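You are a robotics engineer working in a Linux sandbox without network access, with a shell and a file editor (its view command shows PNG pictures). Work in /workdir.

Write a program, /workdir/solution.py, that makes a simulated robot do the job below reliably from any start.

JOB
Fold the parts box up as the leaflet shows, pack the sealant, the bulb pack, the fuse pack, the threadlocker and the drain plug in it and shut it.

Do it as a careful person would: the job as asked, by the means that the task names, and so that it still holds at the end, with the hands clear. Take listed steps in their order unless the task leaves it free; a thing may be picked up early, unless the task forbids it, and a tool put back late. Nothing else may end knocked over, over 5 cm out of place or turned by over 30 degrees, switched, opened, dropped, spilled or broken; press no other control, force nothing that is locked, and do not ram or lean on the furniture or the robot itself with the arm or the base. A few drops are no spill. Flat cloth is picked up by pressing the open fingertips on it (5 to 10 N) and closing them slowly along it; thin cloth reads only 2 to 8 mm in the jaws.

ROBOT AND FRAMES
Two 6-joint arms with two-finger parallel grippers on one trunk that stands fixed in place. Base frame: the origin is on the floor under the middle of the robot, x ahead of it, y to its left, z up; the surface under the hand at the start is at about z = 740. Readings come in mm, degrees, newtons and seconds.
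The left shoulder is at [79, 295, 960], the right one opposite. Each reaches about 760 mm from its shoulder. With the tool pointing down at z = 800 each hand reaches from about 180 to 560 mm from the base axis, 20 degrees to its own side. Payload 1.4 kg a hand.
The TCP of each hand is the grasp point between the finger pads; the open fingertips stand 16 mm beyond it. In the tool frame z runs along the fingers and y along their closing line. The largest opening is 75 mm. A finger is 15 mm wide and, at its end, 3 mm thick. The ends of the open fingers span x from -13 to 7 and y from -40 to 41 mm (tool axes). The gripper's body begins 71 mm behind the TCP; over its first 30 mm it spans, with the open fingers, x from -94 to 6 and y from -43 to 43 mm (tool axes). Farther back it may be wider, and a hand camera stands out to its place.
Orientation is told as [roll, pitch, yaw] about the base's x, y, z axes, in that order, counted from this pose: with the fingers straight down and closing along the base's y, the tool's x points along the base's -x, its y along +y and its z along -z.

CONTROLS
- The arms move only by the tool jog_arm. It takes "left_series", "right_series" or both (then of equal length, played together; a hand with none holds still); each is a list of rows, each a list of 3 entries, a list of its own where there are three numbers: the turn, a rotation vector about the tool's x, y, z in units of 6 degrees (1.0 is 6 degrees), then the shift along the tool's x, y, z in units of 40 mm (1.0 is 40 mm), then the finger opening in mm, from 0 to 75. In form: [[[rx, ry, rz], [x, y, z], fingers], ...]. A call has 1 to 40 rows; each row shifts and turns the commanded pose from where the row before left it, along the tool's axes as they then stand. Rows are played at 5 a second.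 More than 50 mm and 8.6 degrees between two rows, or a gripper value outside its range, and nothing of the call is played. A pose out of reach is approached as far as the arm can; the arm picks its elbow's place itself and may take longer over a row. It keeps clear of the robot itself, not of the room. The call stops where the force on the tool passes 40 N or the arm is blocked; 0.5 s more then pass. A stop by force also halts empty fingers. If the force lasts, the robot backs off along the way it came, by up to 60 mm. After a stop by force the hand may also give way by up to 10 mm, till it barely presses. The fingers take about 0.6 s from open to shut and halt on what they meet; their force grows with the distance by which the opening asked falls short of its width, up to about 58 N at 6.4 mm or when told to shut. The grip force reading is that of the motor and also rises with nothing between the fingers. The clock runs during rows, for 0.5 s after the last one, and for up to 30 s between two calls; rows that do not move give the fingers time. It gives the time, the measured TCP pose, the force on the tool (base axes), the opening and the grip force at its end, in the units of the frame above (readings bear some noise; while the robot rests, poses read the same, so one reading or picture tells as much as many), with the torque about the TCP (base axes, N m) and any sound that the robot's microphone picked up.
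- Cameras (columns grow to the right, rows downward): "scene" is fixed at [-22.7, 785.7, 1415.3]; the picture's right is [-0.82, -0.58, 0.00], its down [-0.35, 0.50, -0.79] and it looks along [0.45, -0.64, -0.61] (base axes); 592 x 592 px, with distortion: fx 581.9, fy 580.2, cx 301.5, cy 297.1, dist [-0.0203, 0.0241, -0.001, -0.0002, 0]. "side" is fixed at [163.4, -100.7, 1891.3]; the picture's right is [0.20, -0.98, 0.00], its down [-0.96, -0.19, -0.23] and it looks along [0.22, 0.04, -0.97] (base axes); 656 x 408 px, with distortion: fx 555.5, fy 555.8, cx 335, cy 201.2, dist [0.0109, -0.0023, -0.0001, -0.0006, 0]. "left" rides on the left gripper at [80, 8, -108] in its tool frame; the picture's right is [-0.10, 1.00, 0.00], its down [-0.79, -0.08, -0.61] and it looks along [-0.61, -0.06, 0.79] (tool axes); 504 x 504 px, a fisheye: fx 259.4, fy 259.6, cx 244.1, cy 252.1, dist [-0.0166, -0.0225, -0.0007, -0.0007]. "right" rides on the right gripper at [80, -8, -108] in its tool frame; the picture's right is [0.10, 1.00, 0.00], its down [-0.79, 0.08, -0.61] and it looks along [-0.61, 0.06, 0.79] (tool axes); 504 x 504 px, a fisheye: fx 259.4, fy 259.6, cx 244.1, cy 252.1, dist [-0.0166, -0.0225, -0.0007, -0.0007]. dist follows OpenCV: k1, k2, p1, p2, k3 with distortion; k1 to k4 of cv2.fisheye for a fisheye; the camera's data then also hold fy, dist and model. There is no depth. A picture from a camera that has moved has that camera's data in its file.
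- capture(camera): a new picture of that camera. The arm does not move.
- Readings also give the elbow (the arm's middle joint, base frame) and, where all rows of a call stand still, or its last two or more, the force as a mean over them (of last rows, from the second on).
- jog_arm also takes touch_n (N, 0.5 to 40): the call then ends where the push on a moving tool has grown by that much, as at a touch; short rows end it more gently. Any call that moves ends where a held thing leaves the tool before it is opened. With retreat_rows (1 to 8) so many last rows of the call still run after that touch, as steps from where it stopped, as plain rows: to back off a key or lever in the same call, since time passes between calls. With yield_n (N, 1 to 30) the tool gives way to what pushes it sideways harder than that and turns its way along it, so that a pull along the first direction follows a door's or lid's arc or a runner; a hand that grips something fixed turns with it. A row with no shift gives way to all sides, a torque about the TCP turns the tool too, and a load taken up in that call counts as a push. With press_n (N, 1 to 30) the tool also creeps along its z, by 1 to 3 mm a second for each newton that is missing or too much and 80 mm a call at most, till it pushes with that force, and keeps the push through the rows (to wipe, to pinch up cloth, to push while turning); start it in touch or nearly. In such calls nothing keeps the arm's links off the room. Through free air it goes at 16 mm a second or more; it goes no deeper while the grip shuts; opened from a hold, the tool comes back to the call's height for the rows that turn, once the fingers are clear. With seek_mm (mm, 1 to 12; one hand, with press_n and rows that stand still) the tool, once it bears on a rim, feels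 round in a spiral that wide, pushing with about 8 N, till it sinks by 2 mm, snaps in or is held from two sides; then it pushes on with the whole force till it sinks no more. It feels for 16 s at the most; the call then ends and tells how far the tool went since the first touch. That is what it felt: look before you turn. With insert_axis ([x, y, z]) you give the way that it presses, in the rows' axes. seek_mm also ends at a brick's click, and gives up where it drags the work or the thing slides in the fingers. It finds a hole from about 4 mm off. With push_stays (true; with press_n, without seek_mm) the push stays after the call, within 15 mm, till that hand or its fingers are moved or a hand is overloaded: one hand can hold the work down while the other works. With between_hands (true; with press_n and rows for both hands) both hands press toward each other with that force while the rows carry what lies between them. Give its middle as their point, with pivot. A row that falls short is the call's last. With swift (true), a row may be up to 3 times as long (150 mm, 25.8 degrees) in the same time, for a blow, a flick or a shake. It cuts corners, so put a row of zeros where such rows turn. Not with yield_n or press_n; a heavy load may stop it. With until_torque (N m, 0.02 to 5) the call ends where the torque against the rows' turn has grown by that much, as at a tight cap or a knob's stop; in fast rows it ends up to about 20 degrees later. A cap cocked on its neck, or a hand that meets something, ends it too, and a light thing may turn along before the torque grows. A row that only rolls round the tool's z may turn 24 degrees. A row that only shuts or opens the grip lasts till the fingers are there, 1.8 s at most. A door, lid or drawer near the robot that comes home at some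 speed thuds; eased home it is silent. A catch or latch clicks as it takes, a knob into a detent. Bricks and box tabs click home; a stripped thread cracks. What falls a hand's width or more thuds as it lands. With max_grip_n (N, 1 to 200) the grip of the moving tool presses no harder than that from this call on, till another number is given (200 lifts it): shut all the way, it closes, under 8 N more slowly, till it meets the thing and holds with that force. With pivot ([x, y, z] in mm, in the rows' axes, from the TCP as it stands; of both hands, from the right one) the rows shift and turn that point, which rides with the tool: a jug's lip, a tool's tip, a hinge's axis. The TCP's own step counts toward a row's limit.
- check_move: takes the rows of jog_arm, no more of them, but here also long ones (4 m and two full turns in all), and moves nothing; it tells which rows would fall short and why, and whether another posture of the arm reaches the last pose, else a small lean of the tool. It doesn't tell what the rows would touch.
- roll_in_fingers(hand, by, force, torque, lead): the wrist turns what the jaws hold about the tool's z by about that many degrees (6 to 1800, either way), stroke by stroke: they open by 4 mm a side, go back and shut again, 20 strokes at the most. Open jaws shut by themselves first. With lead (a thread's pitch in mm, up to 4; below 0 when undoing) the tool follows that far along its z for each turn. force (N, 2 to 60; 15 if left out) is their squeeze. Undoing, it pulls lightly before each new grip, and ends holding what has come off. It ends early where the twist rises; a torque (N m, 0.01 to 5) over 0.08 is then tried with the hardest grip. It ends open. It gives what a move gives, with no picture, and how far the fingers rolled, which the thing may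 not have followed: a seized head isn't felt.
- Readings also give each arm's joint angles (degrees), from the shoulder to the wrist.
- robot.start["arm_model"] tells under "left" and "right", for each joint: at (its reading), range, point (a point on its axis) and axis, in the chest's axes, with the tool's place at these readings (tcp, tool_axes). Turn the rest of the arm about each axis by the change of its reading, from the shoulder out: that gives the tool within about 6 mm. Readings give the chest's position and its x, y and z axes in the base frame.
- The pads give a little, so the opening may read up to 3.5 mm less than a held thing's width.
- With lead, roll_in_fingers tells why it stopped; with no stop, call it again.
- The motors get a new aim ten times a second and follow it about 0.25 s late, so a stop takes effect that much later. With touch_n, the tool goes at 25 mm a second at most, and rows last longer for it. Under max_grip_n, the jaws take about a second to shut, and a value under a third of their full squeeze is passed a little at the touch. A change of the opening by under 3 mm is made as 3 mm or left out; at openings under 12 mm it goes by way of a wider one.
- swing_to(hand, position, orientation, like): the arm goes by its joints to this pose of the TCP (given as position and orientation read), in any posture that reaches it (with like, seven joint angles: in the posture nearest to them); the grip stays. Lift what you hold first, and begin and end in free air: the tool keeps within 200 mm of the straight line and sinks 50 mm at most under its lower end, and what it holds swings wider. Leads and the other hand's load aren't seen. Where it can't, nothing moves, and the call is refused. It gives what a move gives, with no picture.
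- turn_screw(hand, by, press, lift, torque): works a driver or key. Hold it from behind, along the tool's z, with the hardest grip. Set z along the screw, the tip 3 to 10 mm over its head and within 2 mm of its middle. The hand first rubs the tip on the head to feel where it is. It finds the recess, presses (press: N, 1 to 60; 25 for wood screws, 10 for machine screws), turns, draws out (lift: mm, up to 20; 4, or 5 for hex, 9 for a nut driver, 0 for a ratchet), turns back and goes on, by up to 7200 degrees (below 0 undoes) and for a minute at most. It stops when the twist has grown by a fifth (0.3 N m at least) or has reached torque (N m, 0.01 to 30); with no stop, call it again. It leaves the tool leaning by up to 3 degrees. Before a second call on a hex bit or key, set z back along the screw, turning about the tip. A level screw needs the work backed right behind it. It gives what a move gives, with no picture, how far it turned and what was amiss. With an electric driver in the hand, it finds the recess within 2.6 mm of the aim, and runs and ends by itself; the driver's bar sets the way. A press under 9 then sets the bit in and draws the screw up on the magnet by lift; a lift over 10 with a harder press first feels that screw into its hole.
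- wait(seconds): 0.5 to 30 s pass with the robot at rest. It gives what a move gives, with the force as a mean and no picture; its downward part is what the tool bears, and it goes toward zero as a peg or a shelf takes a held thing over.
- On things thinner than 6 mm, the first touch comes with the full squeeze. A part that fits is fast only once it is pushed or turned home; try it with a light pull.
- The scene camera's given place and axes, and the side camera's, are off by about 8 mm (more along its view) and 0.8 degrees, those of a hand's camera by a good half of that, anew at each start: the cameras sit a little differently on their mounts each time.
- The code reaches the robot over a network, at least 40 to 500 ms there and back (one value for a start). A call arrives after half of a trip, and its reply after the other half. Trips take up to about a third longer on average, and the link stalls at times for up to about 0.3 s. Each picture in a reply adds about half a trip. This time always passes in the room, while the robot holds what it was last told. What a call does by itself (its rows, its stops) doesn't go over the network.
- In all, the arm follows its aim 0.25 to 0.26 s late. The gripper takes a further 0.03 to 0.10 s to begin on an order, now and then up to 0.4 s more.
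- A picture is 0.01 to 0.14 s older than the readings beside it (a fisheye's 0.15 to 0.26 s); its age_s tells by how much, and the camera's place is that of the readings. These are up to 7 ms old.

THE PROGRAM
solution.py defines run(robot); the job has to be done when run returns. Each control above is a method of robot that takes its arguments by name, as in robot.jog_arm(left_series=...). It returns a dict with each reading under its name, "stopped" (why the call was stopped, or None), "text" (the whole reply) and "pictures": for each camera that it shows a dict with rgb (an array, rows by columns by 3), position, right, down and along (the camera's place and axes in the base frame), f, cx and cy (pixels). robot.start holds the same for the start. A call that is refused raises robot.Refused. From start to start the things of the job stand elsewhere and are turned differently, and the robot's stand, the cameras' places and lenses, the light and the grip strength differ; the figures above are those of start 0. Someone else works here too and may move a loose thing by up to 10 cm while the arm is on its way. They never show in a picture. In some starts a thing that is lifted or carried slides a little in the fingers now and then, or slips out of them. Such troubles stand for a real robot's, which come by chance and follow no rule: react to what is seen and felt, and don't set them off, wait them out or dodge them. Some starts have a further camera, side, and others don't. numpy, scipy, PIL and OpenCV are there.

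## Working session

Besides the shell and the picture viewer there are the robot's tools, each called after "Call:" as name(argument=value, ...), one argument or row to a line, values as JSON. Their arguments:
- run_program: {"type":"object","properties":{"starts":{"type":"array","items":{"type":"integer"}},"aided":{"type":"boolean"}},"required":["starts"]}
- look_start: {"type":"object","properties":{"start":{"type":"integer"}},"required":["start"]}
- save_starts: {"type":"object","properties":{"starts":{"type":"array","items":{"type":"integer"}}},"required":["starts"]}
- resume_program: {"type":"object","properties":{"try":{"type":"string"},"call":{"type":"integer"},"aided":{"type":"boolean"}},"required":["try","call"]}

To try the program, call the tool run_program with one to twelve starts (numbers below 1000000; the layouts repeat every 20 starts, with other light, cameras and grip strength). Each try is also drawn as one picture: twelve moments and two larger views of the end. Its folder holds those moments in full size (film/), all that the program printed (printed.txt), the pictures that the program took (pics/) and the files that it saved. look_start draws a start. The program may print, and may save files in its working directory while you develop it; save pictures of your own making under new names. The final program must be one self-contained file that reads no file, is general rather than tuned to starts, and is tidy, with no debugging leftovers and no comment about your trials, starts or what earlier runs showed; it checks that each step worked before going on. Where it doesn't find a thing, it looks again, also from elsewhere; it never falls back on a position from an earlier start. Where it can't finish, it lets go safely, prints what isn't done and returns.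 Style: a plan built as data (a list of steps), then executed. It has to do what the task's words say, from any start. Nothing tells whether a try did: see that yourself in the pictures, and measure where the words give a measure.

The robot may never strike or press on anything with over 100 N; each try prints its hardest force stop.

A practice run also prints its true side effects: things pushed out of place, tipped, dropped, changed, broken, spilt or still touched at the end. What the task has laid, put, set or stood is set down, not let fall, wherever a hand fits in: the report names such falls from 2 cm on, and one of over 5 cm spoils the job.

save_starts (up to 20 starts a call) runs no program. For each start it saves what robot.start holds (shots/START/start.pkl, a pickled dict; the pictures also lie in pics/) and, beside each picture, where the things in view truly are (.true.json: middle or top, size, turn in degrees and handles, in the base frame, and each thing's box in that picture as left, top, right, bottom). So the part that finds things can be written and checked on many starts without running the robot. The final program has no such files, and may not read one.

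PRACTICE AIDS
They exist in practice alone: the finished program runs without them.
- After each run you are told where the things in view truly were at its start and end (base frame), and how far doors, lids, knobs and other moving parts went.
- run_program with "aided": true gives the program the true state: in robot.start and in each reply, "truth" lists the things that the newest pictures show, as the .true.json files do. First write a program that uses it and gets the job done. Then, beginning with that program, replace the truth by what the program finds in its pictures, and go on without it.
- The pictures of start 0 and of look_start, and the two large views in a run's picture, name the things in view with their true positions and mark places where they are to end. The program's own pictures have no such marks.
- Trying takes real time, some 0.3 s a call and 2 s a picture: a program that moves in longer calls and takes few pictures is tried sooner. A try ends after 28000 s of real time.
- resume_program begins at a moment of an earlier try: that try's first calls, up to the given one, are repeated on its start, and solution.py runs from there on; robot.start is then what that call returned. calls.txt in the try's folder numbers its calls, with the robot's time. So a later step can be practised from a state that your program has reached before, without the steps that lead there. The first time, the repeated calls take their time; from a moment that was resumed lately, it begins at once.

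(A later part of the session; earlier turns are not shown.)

```bash
cd /workdir; cat solution.py; cat dev/full1.py; cat dev/show.py dev/tr.py
```

```text
import sys; sys.path.insert(0,'/workdir/dev')
from proto import *
def run(robot,pose=None):
    tap,b,f=resume(robot,'042',174);R,L=f.front,f.back
    def twist(roll,M,down):
        T=about(vec(0,-83,53),X,roll)@hand_pose((0,-83,28),0,0,0,fingertip(-1,10))
        w=f.way(T,0,(0,0,-down))
        q=R.joints(w.pose);Jw=np.array([turn_of(forward(R.side,q+1e-3*e)[:3,:3]@forward(R.side,q)[:3,:3].T)/1e-3 for e in np.eye(6)])
        return w._replace(trim=np.degrees(Jw@vec(M,0,0)/JOINT_STIFFNESS))
    try:
        for roll,M in ((2,0),(-3,-1.0),(-9,-1.6),(-15,-1.7)):
            b.move(R,twist(roll,M,31),still=3,step=4,rotation=3);T=R.pose;f.peek(R,roll,round(math.degrees(math.asin(T[1,2]))),tap.log[-1][2].get('right_moment'))
        for g in(35,22,14):
            b.move(R,twist(-6,-g*.025,31),still=4,max_grip_n=g);f.peek(R,g)
        b.move(R,twist(-6,0,0)._replace(opening=45),still=3);f.peek(R);f.see('f')
    except Trouble as e: print('TROUBLE',e)
    finally: tap.save()
import sys; sys.path.insert(0,'/workdir/dev')
from proto import *
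def run(robot,pose=None):
    tap,b,f=begin(robot,pose);R,L=f.front,f.back
    def crack(arm,name,*a,**k):
        for n in range(3):
            f.break_crease(arm,name,*a,**k);print(name,tap.log[-2][2][arm.name+'_grip_width'],end=' ');f.see(arm.name,**{short(name):21})
            if f.box.angles[name]+(name=='wall top')*f.box.angles['inner wall']>11: return
        raise Trouble('flat')
    try:
        park(f,L);shift_item(b,R,(421,-202),12,(340,-450))
        f.drag([(372,-60,0)]);f.see('side');park(f,L)
        crack(R,'wall top',-20,0,15,reach=57.8,angle=54)
        crack(R,'far side',-60,90,0)
        crack(R,'near side',-60,90,0,angle=42)
        park(f,R)
        crack(L,'far wing',10,-90,0)
        crack(L,'near wing',10,-90,0,angle=42)
        crack(L,'flap',0,0,0)
        f.hold(L,0,60)
        f.fold_over(R,'far side',-55,90,38,0,148,20);f.see('f',FS=80)
        f.fold_over(R,'near side',-55,90,38,0,148);f.see('f',NS=80)
        f.fold_over(R,'near side',-55,90,38,0,148);f.see('f',NS=80)
        f.fold_ear(R,1,24);f.see('f',FFE=80)
        f.fold_ear(R,-1,24);f.see('f',NFE=80)
        f.raise_front();f.see('f',FW=46,WT=22,IW=22)
    except Trouble as e: print('TROUBLE',e)
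    finally: tap.save()
import sys,pickle,cv2,numpy as np,glob
run=sorted(glob.glob('/workdir/runs/'+(sys.argv[1] if sys.argv[1]!='-' else '')+'*'))[-1]
log=pickle.load(open(run+'/log.pkl','rb'));cams=sys.argv[2].split(',')
lo=int(sys.argv[3]) if len(sys.argv)>3 else 0;hi=int(sys.argv[4]) if len(sys.argv)>4 else 9999
W=int(sys.argv[5]) if len(sys.argv)>5 else 380
ims=[]
for i,(k,a,r) in enumerate(log):
    if k=='capture' and a['camera'] in cams and lo<=i<=hi:
        a=a['camera'];m=r['pictures'][a]['rgb'][:,:,::-1]
        if a=='scene' and 'start0' in run: m=m[170:450,220:500]
        if a=='side' and 'start0' in run: m=m[70:340,160:430]
        if a in('left','right'): m=m[::-1,::-1]
        m=cv2.resize(m,(W,W),interpolation=cv2.INTER_CUBIC).copy();cv2.putText(m,f'{i} {a}',(5,18),0,.6,(0,0,255),2);ims.append(m)
n=max(1,min(len(ims),1560//W))
while len(ims)%n: ims.append(ims[0]*0)
cv2.imwrite('/workdir/v/m.png',np.vstack([np.hstack(ims[i:i+n]) for i in range(0,len(ims),n)]))
from lib import *
import glob
run=sorted(glob.glob('/workdir/runs/'+(sys.argv[1] if sys.argv[1]!='-' else '')+'*'))[-1]
log=pickle.load(open(run+'/log.pkl','rb'));lo,hi=int(sys.argv[2]),int(sys.argv[3])
for i,(n,k,r) in enumerate(log):
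    if lo<=i<=hi and n=='jog_arm':
        for h in SIDE:
            if h+'_series' in k:
                T=forward(SIDE[h],joints_for(SIDE[h],read_pose(r,h))[0]+CAL0[h][0])
                print(i,h[0],len(k[h+'_series']),'tip',apply(T,fingertip())-[0,0,740],'F',r[h+'_contact_force'],'w',r[h+'_grip_width'],r[h+'_finger_force'],r['stopped'] or '',r.get('sound',''))
```

Call:
resume_program(
  try="042_start0",
  call=174,
  aided=true,
)

```text
start 0: the program ran to its end; ended at 430 s after 17 calls; force stops 0; side effects: kit box inner is still touched; kit box lid is still touched; picture: runs/045_start0/film.png
truly, at the start (base frame, mm): parts box middle [379.0, 64.0, 741.0], turned 3.0 degrees; sealant middle [486.0, -311.0, 751.0], turned 105.0 degrees; parts box inside top [379.0, 66.0, 743.0], turned 3.0 degrees; bulb pack middle [421.0, -202.0, 751.0], turned 12.0 degrees; fuse pack middle [570.0, -217.0, 749.0], turned -45.0 degrees; threadlocker middle [595.0, 478.0, 750.0], turned -70.0 degrees; drain plug middle [497.0, 384.0, 751.0], turned 11.0 degrees; parts box back wall middle [373.0, 172.0, 741.0], turned to -0.0 degrees (shut 90.0, open 0.0); parts box lid middle [367.0, 275.0, 741.0], turned to 0.0 degrees (shut 90.0, open 0.0); parts box left lid wing middle [250.0, 272.0, 741.0], turned to 0.0 degrees (shut 90.0, open 0.0); parts box left back ear middle [245.0, 164.0, 741.0], turned to 0.0 degrees (shut 90.0, open 0.0); parts box lid flap middle [362.0, 373.0, 741.0], turned to 0.0 degrees (shut 90.0, open 0.0); parts box right lid wing middle [484.0, 285.0, 741.0], turned to 0.0 degrees (shut 90.0, open 0.0); parts box right back ear middle [501.0, 179.0, 741.0], turned to 0.0 degrees (shut 90.0, open 0.0); parts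 box left side middle [251.0, 57.0, 741.0], turned to 0.0 degrees (shut 90.0, open 0.0); parts box right side middle [507.0, 71.0, 741.0], turned to 0.0 degrees (shut 90.0, open 0.0)
truly, at the end (base frame, mm): parts box middle [374.0, -60.0, 753.0], turned 0.0 degrees; sealant middle [489.0, -300.0, 751.0], turned 107.0 degrees; parts box inside top [374.0, -58.0, 754.0], turned 0.0 degrees; bulb pack middle [341.0, -450.0, 751.0], turned 12.0 degrees; fuse pack middle [570.0, -217.0, 749.0], turned -45.0 degrees; threadlocker middle [595.0, 478.0, 750.0], turned -70.0 degrees; drain plug middle [497.0, 384.0, 751.0], turned 11.0 degrees; parts box front wall middle [373.0, -140.0, 787.0], turned to 88.3 degrees (shut 90.0, open 0.0); parts box inner wall middle [373.0, -123.0, 793.0], turned to 109.3 degrees (shut 90.0, open 0.0); parts box lid middle [375.0, 151.0, 741.0], turned to 3.7 degrees (shut 90.0, open 0.0); parts box wall top middle [373.0, -135.0, 816.0], turned to 46.5 degrees (shut 90.0, open 0.0); parts box right front ear middle [445.0, -136.0, 786.0], turned to 89.5 degrees (shut 90.0, open 0.0); parts box lid flap middle [375.0, 248.0, 749.0], turned to 18.6 degrees (shut 90.0, open 0.0); parts box left front ear middle [302.0, -135.0, 786.0], turned to 89.5 degrees (shut 90.0, open 0.0); parts box left lid wing middle [258.0, 155.0, 748.0], turned to 17.7 degrees (shut 90.0, open 0.0); parts box right lid wing middle [491.0, 153.0, 747.0], turned to 16.8 degrees (shut 90.0, open 0.0)
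truly, parts that move: parts box back wall turns from 90 (shut) to 0 (open) degrees: -0 at the start, -0 to -0 on the way, -0 at the end; parts box lid turns from 90 (shut) to 0 (open) degrees: 0 at the start, 0 to 3.7 on the way, 3.7 at the end; parts box left lid wing turns from 90 (shut) to 0 (open) degrees: 0 at the start, 0 to 17.7 on the way, 17.7 at the end; parts box left back ear turns from 90 (shut) to 0 (open) degrees: 0 at the start, 0 to 0 on the way, 0 at the end; parts box lid flap turns from 90 (shut) to 0 (open) degrees: 0 at the start, 0 to 18.6 on the way, 18.6 at the end; parts box right lid wing turns from 90 (shut) to 0 (open) degrees: 0 at the start, 0 to 16.8 on the way, 16.8 at the end; parts box right back ear turns from 90 (shut) to 0 (open) degrees: 0 at the start, 0 to 0 on the way, 0 at the end; parts box left side turns from 90 (shut) to 0 (open) degrees: 0 at the start, 0 to 0 on the way, 0 at the end
  pk 2 0 [-0.36, -0.1, -0.02] [ -0.8 -81.4  23.1] [ 1.8  3.8 30. ] 8.1 #176 {'WT': 58, 'IW': 121, 'FW': 90, 'lid': 2, 'flap': 19, 'FFE': 90, 'NFE': 90, 'NWi': 18, 'FWi': 17} [374. -61.] 0
  pk -3 -3 [0.71, -0.41, -0.02] [  0.1 -80.6  22.6] [-2.9 -0.5 27.9] 8.4 #178 {'WT': 59, 'lid': 0}
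  pk -9 -8 [1.52, -0.49, 0.03] [ -0.2 -80.5  22.2] [-2.1 -1.9 28.2] 10.3 #180 {'IW': 120}
  pk -15 -14 [1.75, -0.35, 0.08] [  0.1 -81.6  22.1] [-2.2 -1.2 27.8] 12.7 #182 {'WT': 61}
  pk 35 [ -0.3 -81.9  22.1] [ 2.2  2.3 27. ] 9.7 #184 {}
  pk 22 [  0.9 -80.8  22.6] [ 0.6  1.  25.7] 9.7 #186 {}
  pk 14 [  1.2 -80.    6.8] [ 1.   0.4 15.9] 10.0 #188 {}
  pk [  0.7 -77.   24.6] [-0.4  1.8 -2.6] 45.1 #190 {'FW': 88, 'IW': 109, 'lid': 4, 'WT': 46}
#191 {} [374. -60.] 0
```

```bash
cd /workdir/dev; for r in 039 040; do echo == $r; tail -n 14 ../runs/${r}_start0/printed.txt | cut -c1-170; python3 tr.py $r 172 200; done; ls ../runs/040_start0
```

```text
== 039
#151 {'IW': 16, 'WT': 8, 'FW': 50, 'NFE': 88}
  pk 91 3.3 [  -2.4 -131.7   65.4] [ 3.3 -2.  -0.6] 60.2 #155 {'FW': 63, 'FFE': 88}
  pk 109 1.3 [  -0.1 -116.    67.6] [ 0.8 -1.2 -1.4] 60.2 #158 {'FW': 75, 'NFE': 89}
  pk 126 1.5 [ -0.5 -96.8  68.5] [ 5.8 -2.4 -1. ] 60.2 #160 {'WT': 10, 'IW': 17, 'FW': 87, 'FFE': 90}
  pk 143 3.7 [ -0.5 -84.3  64.5] [-3.8 -3.8 -0.2] 59.9 #162 {'WT': 18, 'IW': 26, 'FW': 90, 'NFE': 90}
  pk 160 3.4 [ -0.5 -80.2  63. ] [-4.8 -4.3  2.9] 57.0 #164 {'WT': 24, 'IW': 33}
  pk 177 1.1 [ -0.7 -74.9  58.3] [-3.1 -4.8  3.9] 53.7 #166 {'WT': 40, 'IW': 35}
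  pk 194 1.4 [ -0.3 -72.2  52. ] [-4.7 -3.9  4.7] 50.8 #168 {'WT': 55}
  pk 211 2.4 [  0.  -71.8  44.8] [-4.  -2.8  5.4] 47.8 #170 {'WT': 72}
  pk 228 2.6 [  0.5 -74.7  38.8] [-3.6 -0.8  4.2] 41.9 #172 {'WT': 88, 'IW': 34, 'FW': 88}
  pk 245 2.4 [  0.9 -76.5  30.7] [-0.9  2.6  7. ] 34.3 #175 {'WT': 97, 'IW': 41}
  pk [  0.8 -76.4  30.7] [-1.1  0.7  3.9] 16.2 #177 {'IW': 63, 'FW': 89}
  pk [  1.6 -73.2  32.5] [-3.   0.6  2.2] 30.2 #179 {'WT': 90, 'IW': 47, 'FW': 88}
#180 {}
173 r 2 tip [ 375.  -135.5   32.6] F [0.6, 3.7, 5.4] w 34.3 1.5  
174 r 1 tip [ 374.9 -136.5   30.7] F [-0.9, 2.6, 7.0] w 34.3 1.5  
176 r 8 tip [ 374.8 -136.4   30.7] F [-1.1, 0.7, 3.9] w 16.2 22.0  
178 r 4 tip [ 375.6 -133.2   32.5] F [-3.0, 0.6, 2.2] w 30.2 0.7  
== 040
  pk [  1.2 -68.9  20. ] [-2.1  0.7  5.2] 31.3 #176 {'IW': 47, 'FW': 88, 'WT': 97, 'flap': 19, 'FFE': 90, 'NFE': 90, 'NWi': 18, 'FS': 90} [374. -60.] 0
  pk 25 [  1.5 -74.1  18.9] [0.8 0.8 1. ] 20.5 #178 {'IW': 64, 'FWi': 17}
  pk 38 [  1.3 -74.1  19. ] [1.4 0.  2.1] 19.2 #180 {'IW': 70, 'WT': 92}
  pk 200 [  0.9 -74.2  20.3] [ 0.9 -0.2  2.2] 17.0 #182 {'IW': 81, 'WT': 84}
  pk [  0.7 -75.1  20.5] [3.3 1.7 1. ] 30.0 #184 {'IW': 73, 'WT': 82}
173 r 2 tip [ 375.  -135.5   32.6] F [0.6, 3.7, 5.4] w 34.3 1.5  
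174 r 1 tip [ 374.9 -136.5   30.7] F [-0.9, 2.6, 7.0] w 34.3 1.5  
175 r 7 tip [ 375.2 -128.9   20. ] F [-2.1, 0.7, 5.2] w 31.3 1.3  
177 r 7 tip [ 375.5 -134.1   18.9] F [0.8, 0.8, 1.0] w 20.5 21.9  
179 r 7 tip [ 375.3 -134.1   19. ] F [1.4, 0.0, 2.1] w 19.2 33.6  
181 r 7 tip [ 374.9 -134.2   20.3] F [0.9, -0.2, 2.2] w 17.0 49.5  
183 r 4 tip [ 374.7 -135.1   20.5] F [3.3, 1.7, 1.0] w 30.0 1.1  
calls.txt
film
film.png
log.pkl
pics
printed.txt
solution.py
```

```bash
cd /workdir; cat runs/040_start0/solution.py; python3 - <<'E'
import sys; sys.path.insert(0,'/workdir/dev')
from lib import *
log=pickle.load(open('/workdir/runs/040_start0/log.pkl','rb'))
for i in (174,175,177,179,181):
    r=log[i][2];print(i,r['right_orientation'],r['right_moment'])
E
cd dev; python3 show.py 040 right 176 184 380
```

```text
import sys; sys.path.insert(0,'/workdir/dev')
from proto import *
def run(robot,pose=None):
    tap,b,f=resume(robot,'039',174);R,L=f.front,f.back
    def prongs(point, roll, opening, force=(0, 0), command=None):
        at = fingertip(1, opening)
        return f.way(hand_pose(point, 0, 0, roll, at), opening if command is None else command, (0, *force), at)
    try:
        b.move(R,prongs((0,-56,20),0,32,(-1,-3)),prongs((0,-55,12),0,32,(-1,-2)),step=4,still=1);f.peek(R)
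        for g in (25,38,200):
            b.move(R,prongs((0,-70,14),0,13,(0,0),0),still=6,max_grip_n=g);f.peek(R,g)
        b.move(R,prongs((0,-63,16),0,30),still=3,max_grip_n=200);f.peek(R)
    except Trouble as e: print('TROUBLE',e)
    finally: tap.save()
174 [1.5, 0.7, 2.3] [0.15, 0.06, -0.02]
175 [2.4, 1.2, 1.9] [0.03, 0.04, 0.04]
177 [2.4, 1.0, 2.1] [0.2, -0.07, -0.06]
179 [2.6, 1.1, 2.1] [0.48, -0.19, -0.14]
181 [2.9, 1.3, 2.2] [0.66, -0.17, -0.06]
```

View /workdir/v/m.png

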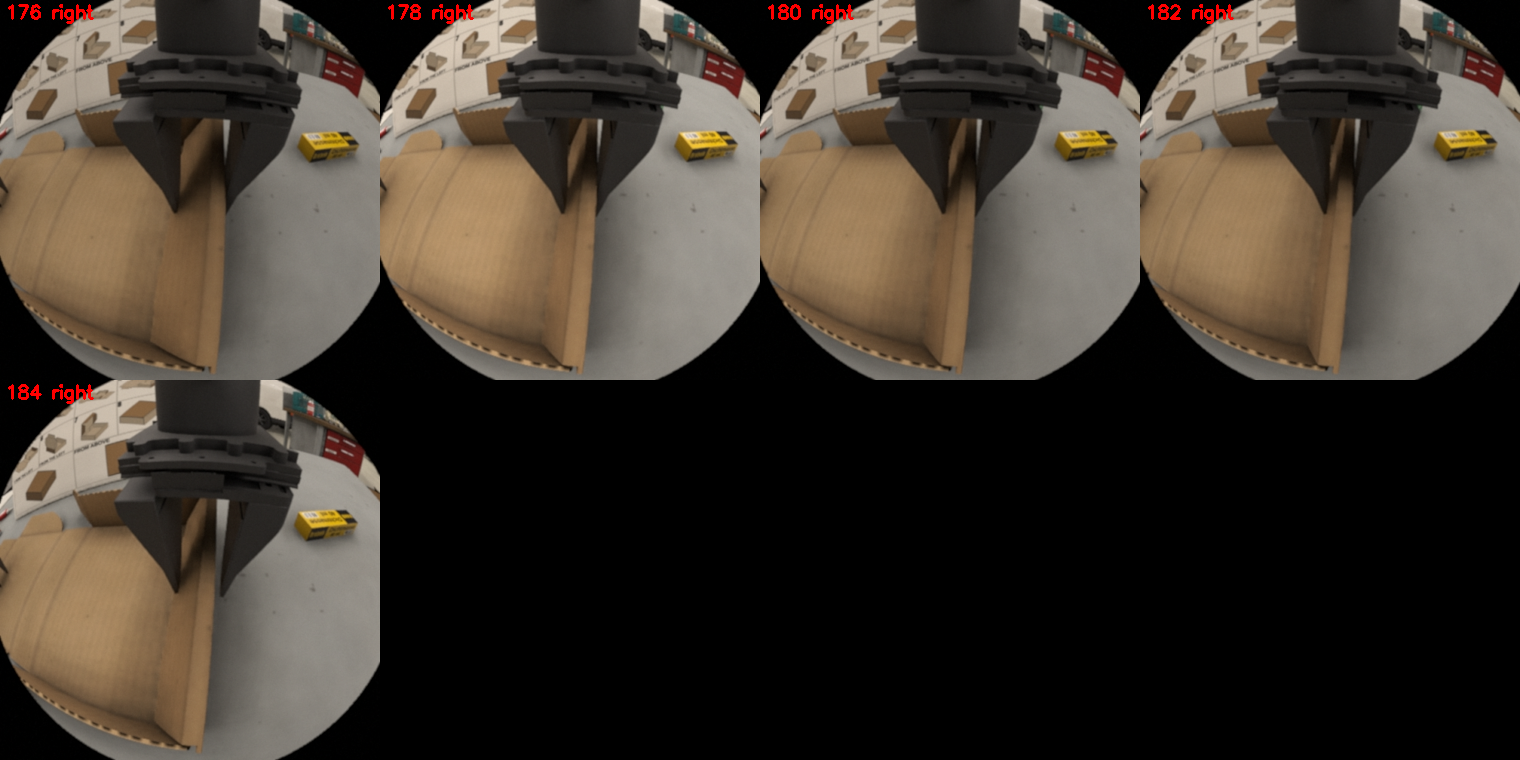

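```bash
cd /workdir; cat > solution.py <<'E'
import sys; sys.path.insert(0,'/workdir/dev')
from proto import *
def run(robot,pose=None):
    tap,b,f=resume(robot,'039',174);R,L=f.front,f.back
    def prongs(point, roll, opening, force=(0, 0), command=None,fin=1):
        at = fingertip(fin, opening)
        return f.way(hand_pose(point, 0, 0, roll, at), opening if command is None else command, (0, *force), at)
    try:
        b.move(R,prongs((0,-55,20),0,36,(-1,-3)),prongs((0,-52,12),-3,38,(0,-3)),prongs((0,-51,5),-5,40,(0,-5)),step=4,still=1);f.peek(R)
        b.move(R,prongs((0,-83,7),-5,26,(0,-3),0,-1),still=4,max_grip_n=25);f.peek(R,25)
        b.move(R,prongs((0,-83,7),-5,18,(0,-2),0,-1),still=4,max_grip_n=200);f.peek(R,200)
        for roll in (0,6,12):
            b.move(R,prongs((0,-83,7),roll,12,(0,0),0,-1),still=4);f.peek(R,roll)
        b.move(R,prongs((0,-92,9),0,30,fin=-1),still=3,max_grip_n=200);f.peek(R)
    except Trouble as e: print('TROUBLE',e)
    finally: tap.save()
E
cd dev; python3 dry.py
```

```text
-- 
  tight right run 13 {'box': (4, '')}
  tight right run 13 {'box': (-5, '')}
  tight right run 13 {'box': (-15, '')}
  tight right run 14 {'box': (-5, '')}
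time 14.5
```

Call:
resume_program(
  try="039_start0",
  call=174,
  aided=true,
)

```text
start 0: the program ran to its end; ended at 418 s after 14 calls; force stops 0; side effects: kit box inner is still touched; kit box lid is still touched; picture: runs/046_start0/film.png
truly, at the start (base frame, mm): parts box middle [379.0, 64.0, 741.0], turned 3.0 degrees; sealant middle [486.0, -311.0, 751.0], turned 105.0 degrees; parts box inside top [379.0, 66.0, 743.0], turned 3.0 degrees; bulb pack middle [421.0, -202.0, 751.0], turned 12.0 degrees; fuse pack middle [570.0, -217.0, 749.0], turned -45.0 degrees; threadlocker middle [595.0, 478.0, 750.0], turned -70.0 degrees; drain plug middle [497.0, 384.0, 751.0], turned 11.0 degrees; parts box back wall middle [373.0, 172.0, 741.0], turned to -0.0 degrees (shut 90.0, open 0.0); parts box lid middle [367.0, 275.0, 741.0], turned to 0.0 degrees (shut 90.0, open 0.0); parts box left lid wing middle [250.0, 272.0, 741.0], turned to 0.0 degrees (shut 90.0, open 0.0); parts box left back ear middle [245.0, 164.0, 741.0], turned to 0.0 degrees (shut 90.0, open 0.0); parts box lid flap middle [362.0, 373.0, 741.0], turned to 0.0 degrees (shut 90.0, open 0.0); parts box right lid wing middle [484.0, 285.0, 741.0], turned to 0.0 degrees (shut 90.0, open 0.0); parts box right back ear middle [501.0, 179.0, 741.0], turned to 0.0 degrees (shut 90.0, open 0.0); parts box left side middle [251.0, 57.0, 741.0], turned to 0.0 degrees (shut 90.0, open 0.0); parts box right side middle [507.0, 71.0, 741.0], turned to 0.0 degrees (shut 90.0, open 0.0)
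truly, at the end (base frame, mm): parts box middle [372.0, -62.0, 742.0], turned -1.0 degrees; sealant middle [489.0, -300.0, 751.0], turned 107.0 degrees; parts box inside top [372.0, -60.0, 744.0], turned -1.0 degrees; bulb pack middle [341.0, -450.0, 751.0], turned 12.0 degrees; fuse pack middle [570.0, -217.0, 749.0], turned -45.0 degrees; threadlocker middle [595.0, 478.0, 750.0], turned -70.0 degrees; drain plug middle [497.0, 384.0, 751.0], turned 11.0 degrees; parts box inner wall middle [371.0, -128.0, 774.0], turned to 91.1 degrees (shut 90.0, open 0.0); parts box front wall middle [371.0, -144.0, 768.0], turned to 87.9 degrees (shut 90.0, open 0.0); parts box wall top middle [371.0, -142.0, 796.0], turned to 65.6 degrees (shut 90.0, open 0.0); parts box lid middle [374.0, 150.0, 741.0], turned to 1.8 degrees (shut 90.0, open 0.0); parts box right front ear middle [443.0, -141.0, 768.0], turned to 89.5 degrees (shut 90.0, open 0.0); parts box lid flap middle [375.0, 247.0, 749.0], turned to 18.6 degrees (shut 90.0, open 0.0); parts box left front ear middle [299.0, -140.0, 768.0], turned to 89.5 degrees (shut 90.0, open 0.0); parts box left lid wing middle [258.0, 154.0, 748.0], turned to 17.7 degrees (shut 90.0, open 0.0); parts box right side middle [473.0, -63.0, 769.0], turned to 90.5 degrees (shut 90.0, open 0.0)
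truly, parts that move: parts box back wall turns from 90 (shut) to 0 (open) degrees: -0 at the start, -0 to -0 on the way, -0 at the end; parts box lid turns from 90 (shut) to 0 (open) degrees: 0 at the start, 0 to 11.1 on the way, 1.8 at the end; parts box left lid wing turns from 90 (shut) to 0 (open) degrees: 0 at the start, 0 to 17.7 on the way, 17.7 at the end; parts box left back ear turns from 90 (shut) to 0 (open) degrees: 0 at the start, 0 to 0 on the way, 0 at the end; parts box lid flap turns from 90 (shut) to 0 (open) degrees: 0 at the start, 0 to 18.6 on the way, 18.6 at the end; parts box right lid wing turns from 90 (shut) to 0 (open) degrees: 0 at the start, 0 to 16.8 on the way, 16.8 at the end; parts box right back ear turns from 90 (shut) to 0 (open) degrees: 0 at the start, 0 to 0 on the way, 0 at the end; parts box left side turns from 90 (shut) to 0 (open) degrees: 0 at the start, 0 to 0 on the way, 0 at the end
  pk [  0.2 -67.7   4.2] [-2.8  0.2  2.4] 38.6 #176 {'IW': 50, 'FW': 89, 'WT': 97, 'flap': 19, 'FFE': 90, 'NFE': 90, 'NWi': 18, 'FS': 90} [374. -60.] 0
  pk 25 [ -0.1 -70.6   5. ] [-1.3 -2.1  0.7] 25.4 #178 {'IW': 79, 'FW': 90, 'WT': 85, 'FWi': 17}
  pk 200 [ -0.1 -78.4   7.1] [3.5 0.2 2. ] 8.6 #180 {'IW': 112, 'WT': 68}
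  pk 0 [  0.6 -79.    3.6] [ 5.3  2.8 -2.8] 8.4 #182 {'IW': 113, 'lid': 1, 'WT': 67}
  pk 6 [  0.1 -78.7   2.2] [ 4.3  5.7 -3.5] 8.6 #184 {'IW': 114, 'lid': 8, 'WT': 66}
  pk 12 [ -0.7 -78.1   2.4] [ 4.7  8.5 -3.8] 9.2 #186 {'IW': 116, 'lid': 11, 'WT': 64}
  pk [  0.7 -73.5  12. ] [-4.4 -0.5  1.2] 30.2 #188 {'IW': 91, 'FW': 88, 'WT': 66, 'lid': 2}
```

```bash
cd /workdir; python3 - <<'E'
import sys; sys.path.insert(0,'/workdir/dev')
from lib import *
import kin,inspect
print(inspect.getsource(kin)[:2500])
E
ls runs/046_start0/film
```

```text
import numpy as np, cv2
from scipy.spatial.transform import Rotation as Rot
R0=np.diag([-1.,1,-1])
SIDE={'left':1,'right':-1}
LIM=np.array([[-148,173],[-88,118],[2,175],[-88,88],[2,178],[-118,118.]])
L1,L2,ELB,L3,L4,OFF=264.,252.24,13.76,74.0,166.3,44.0
def rx(a): a=np.radians(a);c,s=np.cos(a),np.sin(a);return np.array([[1,0,0],[0,c,-s],[0,s,c]])
def ry(a): a=np.radians(a);c,s=np.cos(a),np.sin(a);return np.array([[c,0,s],[0,1,0],[-s,0,c]])
def rz(a): a=np.radians(a);c,s=np.cos(a),np.sin(a);return np.array([[c,-s,0],[s,c,0],[0,0,1]])
def rmat(o): return rz(o[2])@ry(o[1])@rx(o[0])@R0
def rpy(R): return Rot.from_matrix(R@R0).as_euler('xyz',degrees=True)
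def T_(R=np.eye(3),p=(0,0,0)):
    T=np.eye(4);T[:3,:3]=R;T[:3,3]=p;return T
def inv(T): return T_(T[:3,:3].T,-T[:3,:3].T@T[:3,3])
def app(T,P): return np.asarray(P,float)@T[:3,:3].T+T[:3,3]
def fk(h,q,all=False):
    s=SIDE[h]
    A=rz(-s*q[0]); p0=np.array([60,300.*s,960])+A@[20,0,0]
    p1=p0+A@ry(q[1])@[0,0,L1]
    p2=p1+A@ry(q[1]+q[2]-ELB)@[0,0,L2]
    B=A@ry(q[1]+q[2]+q[3])
    p3=p2+B@[0,0,L3]
    R=B@rx(-s*(q[4]-90))@rz(-s*q[5])
    T=T_(R,p3+R@[OFF,0,L4])
    return (T,[p0,p1,p2,p3],B) if all else T
def ik(h,T):
    s=SIDE[h];R=T[:3,:3]
    w=T[:3,3]-R@[OFF,0,L4]-[60,300.*s,960]
    psi=np.degrees(np.arctan2(w[1],w[0]))
    Rl=rz(-psi)@R; z=Rl[:,2]
    lat=np.degrees(np.arcsin(np.clip(z[1],-1,1)))
    pit=np.degrees(np.arctan2(z[0],z[2]))%360
    M=(ry(pit)@rx(-lat)).T@Rl
    roll=np.degrees(np.arctan2(M[1,0],M[0,0]))
    r=np.hypot(w[0],w[1])-20-L3*np.sin(np.radians(pit)); u=w[2]-L3*np.cos(np.radians(pit))
    c=(r*r+u*u-L1*L1-L2*L2)/(2*L1*L2)
    over=max(0,np.hypot(r,u)-L1-L2)
    e=np.arccos(np.clip(c,-1,1))
    q2=np.degrees(np.arctan2(r,u)-np.arctan2(L2*np.sin(e),L1+L2*np.cos(e)))
    q3=np.degrees(e)+ELB
    q=np.array([-s*psi,q2,q3,pit-q2-q3,90+s*lat,-s*roll])
    m=min((q-LIM[:,0]).min(),(LIM[:,1]-q).min(),(q3-ELB-15)-over)
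    return q,m
def qread(r,h):
    q=r[h+'_joint angles'];return np.array(q[:2]+q[3:],float)
def tread(r,h): return T_(rmat(r[h+'_orientation']),r[h+'_position'])
def camT(c): return T_(np.array([c['right'],c['down'],c['along']],float).T,c['position'])
def project(c,P):
    x,y,z=P[...,0],P[...,1],P[...,2];d=c['dist']
    if c['model']=='fisheye':
        r=np.hypot(x,y)+1e-9;t=np.arctan2(r,z);t2=t*t
        k=t*(1+t2*(d[0]+t2*(d[1]+t2*(d[2]+t2*d[3]))))/r
        u,v=x*k,y*k
    else:
        x,y=x/z,y/z;r2=x*x+y*y;k=1+r2*(d[0]+r2*(d[1]+r2*d[4]))
        u=x*k+2*d[2]*x*y+d
00_400s.png
01_400s.png
02_400s.png
03_400s.png
04_400s.png
05_400s.png
06_418s.png
07_418s.png
08_418s.png
09_418s.png
10_418s.png
11_418s.png
```

```bash
cd /workdir; python3 - <<'E'
import pickle,cv2,numpy as np
log=pickle.load(open('/workdir/runs/046_start0/log.pkl','rb'))
idx=[i for i,(k,a,r) in enumerate(log) if k=='capture' and a['camera']=='right']
print(idx)
ims=[]
for i in (idx[0],idx[1],idx[8],176,180,188):
    m=log[i][2]['pictures']['right']['rgb'][::-1,::-1,::-1]
    m=cv2.resize(m,(504,504)).copy();cv2.putText(m,str(i),(5,18),0,.6,(0,0,255),2);ims.append(m)
cv2.imwrite('v/m.png',np.vstack([np.hstack(ims[:3]),np.hstack(ims[3:])]))
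E
```

```text
[27, 34, 41, 70, 72, 74, 78, 80, 84, 89, 91, 93, 95, 97, 101, 103, 105, 107, 117, 120, 122, 125, 130, 133, 135, 142, 144, 148, 151, 155, 158, 160, 162, 164, 166, 168, 170, 172, 176, 178, 180, 182, 184, 186, 188]
```

View /workdir/v/m.png

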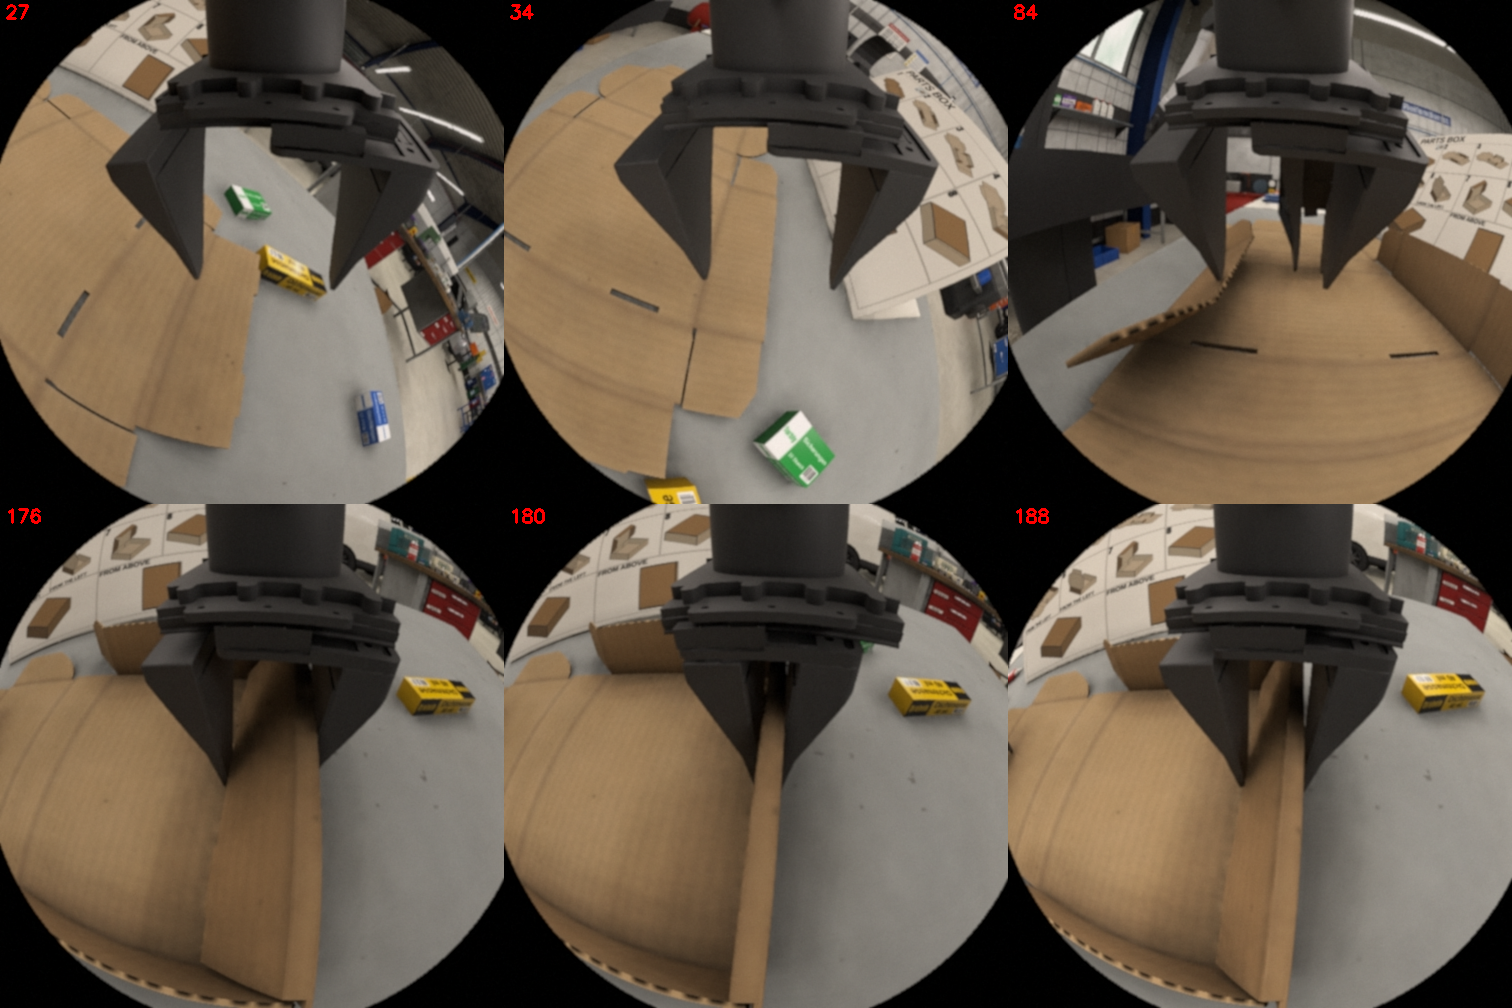

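```bash
cd /workdir; cat dev/an2.py; sed -n 38,69p dev/kin.py
```

```text
from an1 import *
from scipy.ndimage import map_coordinates,gaussian_filter
def mir(L): return L+[[(-a[0],a[1]),(-b[0],b[1])] for a,b in L]
CRE=mir([[(101.5,-75),(101.5,75)],[(97,140),(97,280)],[(108,78.2),(150,78.2)],[(108,-78.2),(150,-78.2)]])+[[(-95,y),(95,y)] for y in (81.6,134.6,287.6,-81.6)]
OUT=[[(154.8,-70),(154.8,70)],[(-154.8,70),(-154.8,-70)],[(80,332),(-80,332)],[(-90,-193),(-68,-193)],[(-30,-193),(30,-193)],[(68,-193),(90,-193)],[(141,205),(141,255)],[(-141,255),(-141,205)]]
def samp(L,d=4):
    Pp=[];N=[]
    for a,b in L:
        a,b=np.array(a,float),np.array(b,float);n=int(np.linalg.norm(b-a)/d)+1
        t=(b-a)/np.linalg.norm(b-a)
        for k in range(n): Pp.append([*(a+(b-a)*(k+.5)/n),1.3]);N.append([t[1],-t[0],0])
    return np.array(Pp),np.array(N)
def dT(x): return T_(Rot.from_rotvec(x[3:],degrees=True).as_matrix(),x[:3])
def fit(c,Tcb,wout=0.3):
    im=c['rgb'].astype(np.float32);br=gaussian_filter((im[...,0]-im[...,2])/(im.sum(-1)+30),.7);lum=gaussian_filter(np.log(im.sum(-1)+30),.8)
    Pc,Nc=samp(CRE);Po,No=samp(OUT)
    for W in (16,10,6,4,3):
        s=np.arange(-W-4,W+4.01,.5);obs=[]
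        for Pp,N,kind in((Pc,Nc,0),(Po,No,1)):
            Q=app(Tcb,Pp[:,None]+s[None,:,None]*N[:,None]);uv=project(c,Q)
            ok=(np.arctan2(np.hypot(Q[...,0],Q[...,1]),Q[...,2])<1.05).all(1)&(uv>2).all((1,2))&(uv<501).all((1,2))
            f=lambda a:map_coordinates(a,[uv[...,1],uv[...,0]],order=1)
            b,l=f(br),f(lum)
            if kind==0:
                sc=(l[:,:-16]+l[:,16:])/2-l[:,8:-8];ok&=(b>.08).all(1);th=.025
            else:
                sc=b[:,5:-11]-b[:,11:-5];ok&=(l>5.3).all(1);th=.04
            k=sc.argmax(1);ok&=(sc.max(1)>th)&(k>0)&(k<sc.shape[1]-1)
            i=np.where(ok)[0]
            obs.append((Pp[i],N[i],rays(c,uv[i,k[i]+8]),np.full(len(i),[1,wout][kind])))
        Pp,N,D,w=[np.concatenate(v) for v in zip(*obs)]
        def res(x):
            Tb=inv(dT(x)@Tcb);d=D@Tb[:3,:3].T;o=Tb[:3,3];t=(1.3-o[2])/d[:,2]
            return np.r_[w*((o+d*t[:,None]-Pp)*N).sum(1)*150/t,x[:3]/10,x[3:]/4]
        r=least_squares(res,np.zeros(6),loss='cauchy',f_scale=W/5)
        Tcb=dT(r.x)@Tcb
    return Tcb,len(Pp),np.median(np.abs(r.fun))
if __name__=='__main__':
    out=[];acc=0;ws=0
    for i,(h,r,c,la) in enumerate(S):
        T0=inv(camT(c))@B
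        T,n,e=fit(c,T0)
        D=inv(camT(c))@B@inv(T)
        print(i,h,n,round(e,2),D[:3,3],Rot.from_matrix(D[:3,:3]).as_rotvec(degrees=True))
        out.append((T,n,e))
        if n>120 and e<.4:
            m=rect(c,T,.3).astype(np.float32)
            X,Y=np.meshgrid(np.arange(-215,350,.3),np.arange(-175,175,.3));o=inv(T)[:3,3]
            d=np.sqrt((X-o[1])**2+(Y-o[0])**2+o[2]**2)
            w=(o[2]/d**2*100)**5*cv2.erode(cv2.morphologyEx((m.sum(-1)>270).astype(np.uint8),cv2.MORPH_CLOSE,np.ones((19,19))),np.ones((21,21)))
            acc=acc+m*w[...,None];ws=ws+w
    pickle.dump(out,open('fit1.pkl','wb'))
    m=(acc/(ws[...,None]+1e-12)).astype(np.uint8);cv2.imwrite('../v/mosaic0.png',m)
    for y in range(-200,350,20): cv2.line(m,(int((y+215)/.3),0),(int((y+215)/.3),12),(255,0,0));cv2.putText(m,str(y),(int((y+215)/.3)-15,28),0,.5,(255,0,0))
    for x in range(-160,175,20): cv2.line(m,(0,int((x+175)/.3)),(12,int((x+175)/.3)),(255,0,0));cv2.putText(m,str(x),(14,int((x+175)/.3)+5),0,.5,(255,0,0))
    cv2.imwrite('../v/m.png',m)
    e=np.arccos(np.clip(c,-1,1))
    q2=np.degrees(np.arctan2(r,u)-np.arctan2(L2*np.sin(e),L1+L2*np.cos(e)))
    q3=np.degrees(e)+ELB
    q=np.array([-s*psi,q2,q3,pit-q2-q3,90+s*lat,-s*roll])
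    m=min((q-LIM[:,0]).min(),(LIM[:,1]-q).min(),(q3-ELB-15)-over)
    return q,m
def qread(r,h):
    q=r[h+'_joint angles'];return np.array(q[:2]+q[3:],float)
def tread(r,h): return T_(rmat(r[h+'_orientation']),r[h+'_position'])
def camT(c): return T_(np.array([c['right'],c['down'],c['along']],float).T,c['position'])
def project(c,P):
    x,y,z=P[...,0],P[...,1],P[...,2];d=c['dist']
    if c['model']=='fisheye':
        r=np.hypot(x,y)+1e-9;t=np.arctan2(r,z);t2=t*t
        k=t*(1+t2*(d[0]+t2*(d[1]+t2*(d[2]+t2*d[3]))))/r
        u,v=x*k,y*k
    else:
        x,y=x/z,y/z;r2=x*x+y*y;k=1+r2*(d[0]+r2*(d[1]+r2*d[4]))
        u=x*k+2*d[2]*x*y+d[3]*(r2+2*x*x);v=y*k+d[2]*(r2+2*y*y)+2*d[3]*x*y
    return np.stack([c['f']*u+c['cx'],c['fy']*v+c['cy']],-1)
def rays(c,uv):
    uv=np.asarray(uv,float);u=(uv[...,0]-c['cx'])/c['f'];v=(uv[...,1]-c['cy'])/c['fy'];d=c['dist']
    if c['model']=='fisheye':
        r=np.hypot(u,v)+1e-9;t=r.copy()
        for _ in range(12):
            t2=t*t;t=np.minimum(r/(1+t2*(d[0]+t2*(d[1]+t2*(d[2]+t2*d[3])))),1.6)
        return np.stack([u/r*np.sin(t),v/r*np.sin(t),np.cos(t)],-1)
    x,y=u,v
    for _ in range(6):
        r2=x*x+y*y;k=1+r2*(d[0]+r2*(d[1]+r2*d[4]))
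        x,y=(u-2*d[2]*x*y-d[3]*(r2+2*x*x))/k,(v-d[2]*(r2+2*y*y)-2*d[3]*x*y)/k
    P=np.stack([x,y,np.ones_like(x)],-1);return P/np.linalg.norm(P,axis=-1,keepdims=True)
```

```bash
cd /workdir; python3 - <<'E'
import cv2,numpy as np
m=cv2.imread('v/mosaic0.png');print(m.shape)
# columns y from -215 step .3 ; rows x from -175
c=lambda y:int((y+215)/.3);r=lambda x:int((x+175)/.3)
crop=m[r(-110):r(110),c(-200):c(-50)]
crop=cv2.resize(crop,None,fx=1.5,fy=1.2)
for y in range(-200,-50,10): cv2.line(crop,(int((y+200)/.3*1.5),0),(int((y+200)/.3*1.5),14),(255,0,0));cv2.putText(crop,str(y),(int((y+200)/.3*1.5)-18,28),0,.4,(255,0,0))
cv2.imwrite('v/m.png',crop)
for x0,x1 in((45,65),(-65,-45)):
    p=m[r(x0):r(x1),c(-86):c(-66)].astype(float).mean(0)
    print([ (round(-86+i*.3,1),int(v[2]-v[0])) for i,v in enumerate(p)][::2])
p=m[r(-80):r(-30),c(-76):c(-73)].astype(float).mean(1);print([(round(-80+i*.3),int(v[2]-v[0])) for i,v in enumerate(p)][::4])
E
```

```text
(1167, 1884, 3)
[(-86.0, 63), (-85.4, 62), (-84.8, 62), (-84.2, 61), (-83.6, 61), (-83.0, 61), (-82.4, 61), (-81.8, 61), (-81.2, 61), (-80.6, 61), (-80.0, 60), (-79.4, 58), (-78.8, 55), (-78.2, 49), (-77.6, 42), (-77.0, 33), (-76.4, 25), (-75.8, 19), (-75.2, 17), (-74.6, 18), (-74.0, 24), (-73.4, 32), (-72.8, 41), (-72.2, 50), (-71.6, 57), (-71.0, 62), (-70.4, 65), (-69.8, 66), (-69.2, 67), (-68.6, 67), (-68.0, 67), (-67.4, 68), (-66.8, 68)]
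[(-86.0, 61), (-85.4, 61), (-84.8, 60), (-84.2, 59), (-83.6, 59), (-83.0, 58), (-82.4, 58), (-81.8, 58), (-81.2, 58), (-80.6, 58), (-80.0, 58), (-79.4, 56), (-78.8, 53), (-78.2, 47), (-77.6, 38), (-77.0, 28), (-76.4, 19), (-75.8, 14), (-75.2, 12), (-74.6, 14), (-74.0, 19), (-73.4, 28), (-72.8, 39), (-72.2, 49), (-71.6, 56), (-71.0, 60), (-70.4, 62), (-69.8, 63), (-69.2, 63), (-68.6, 63), (-68.0, 63), (-67.4, 64), (-66.8, 64)]
[(-80, 64), (-79, 64), (-78, 64), (-76, 61), (-75, 53), (-74, 37), (-73, 22), (-72, 17), (-70, 16), (-69, 16), (-68, 17), (-67, 16), (-66, 17), (-64, 17), (-63, 17), (-62, 17), (-61, 17), (-60, 16), (-58, 16), (-57, 16), (-56, 17), (-55, 17), (-54, 16), (-52, 17), (-51, 17), (-50, 17), (-49, 17), (-48, 17), (-46, 17), (-45, 17), (-44, 17), (-43, 17), (-42, 17), (-40, 18), (-39, 22), (-38, 36), (-37, 52), (-36, 62), (-34, 64), (-33, 65), (-32, 65), (-31, 65)]
```

View /workdir/v/m.png

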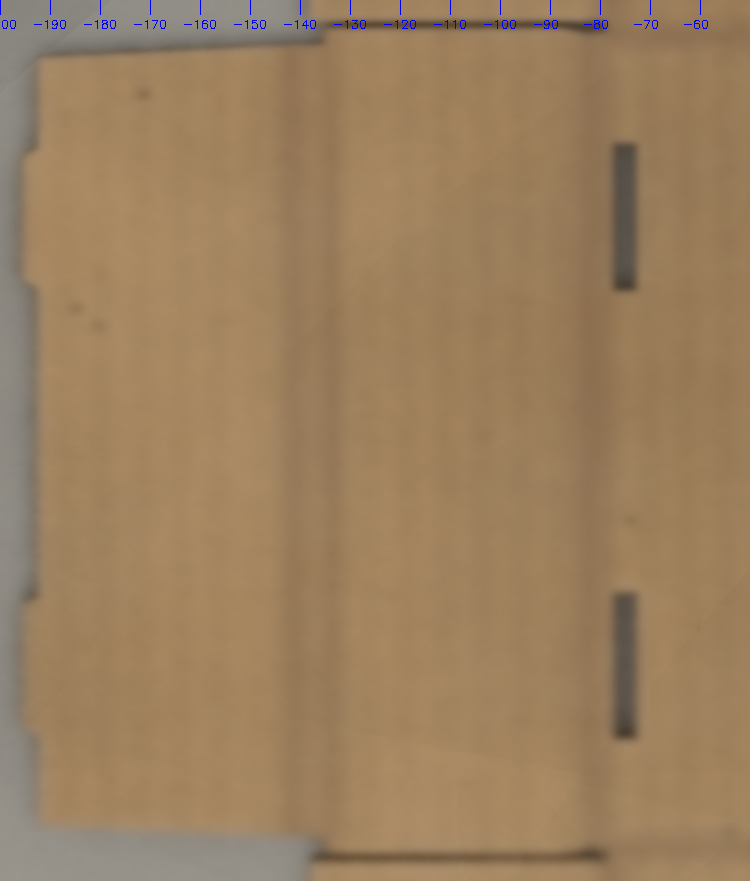

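```bash
cd /workdir; cat > solution.py <<'E'
import sys; sys.path.insert(0,'/workdir/dev')
from proto import *
def run(robot,pose=None):
    tap,b,f=resume(robot,'046',179);R,L=f.front,f.back
    def prongs(point, roll, opening, force=(0, 0), command=None,fin=1):
        at = fingertip(fin, opening)
        return f.way(hand_pose(point, 0, 0, roll, at), opening if command is None else command, (0, *force), at)
    try:
        for g,roll in ((20,-5),(10,-5),(6,-5),(12,-11)):
            b.move(R,prongs((0,-83,8),roll,10,(0,-4),0,-1),still=5,max_grip_n=g);f.peek(R,g,roll)
        b.move(R,prongs((0,-92,9),0,30,fin=-1),still=3,max_grip_n=200);f.peek(R)
        b.move(R,prongs((0,-92,70),0,30,fin=-1),step=15)
        P=lambda z,F=0:f.way(hand_pose((0,-78,z),90,0),20,(0,0,-F))
        b.travel(R,P(85));b.move(R,P(60),step=10);f.peek(R)
        for F in(10,20,30):
            b.move(R,P(55,F),step=4,still=2);f.peek(R,F)
        b.move(R,P(55),P(75));f.peek(R)
    except Trouble as e: print('TROUBLE',e)
    finally: tap.save()
E
cd dev; python3 dry.py
```

```text
-- 
  tight right run 11 {'box': (5, '')}
time 26.600000000000005
```

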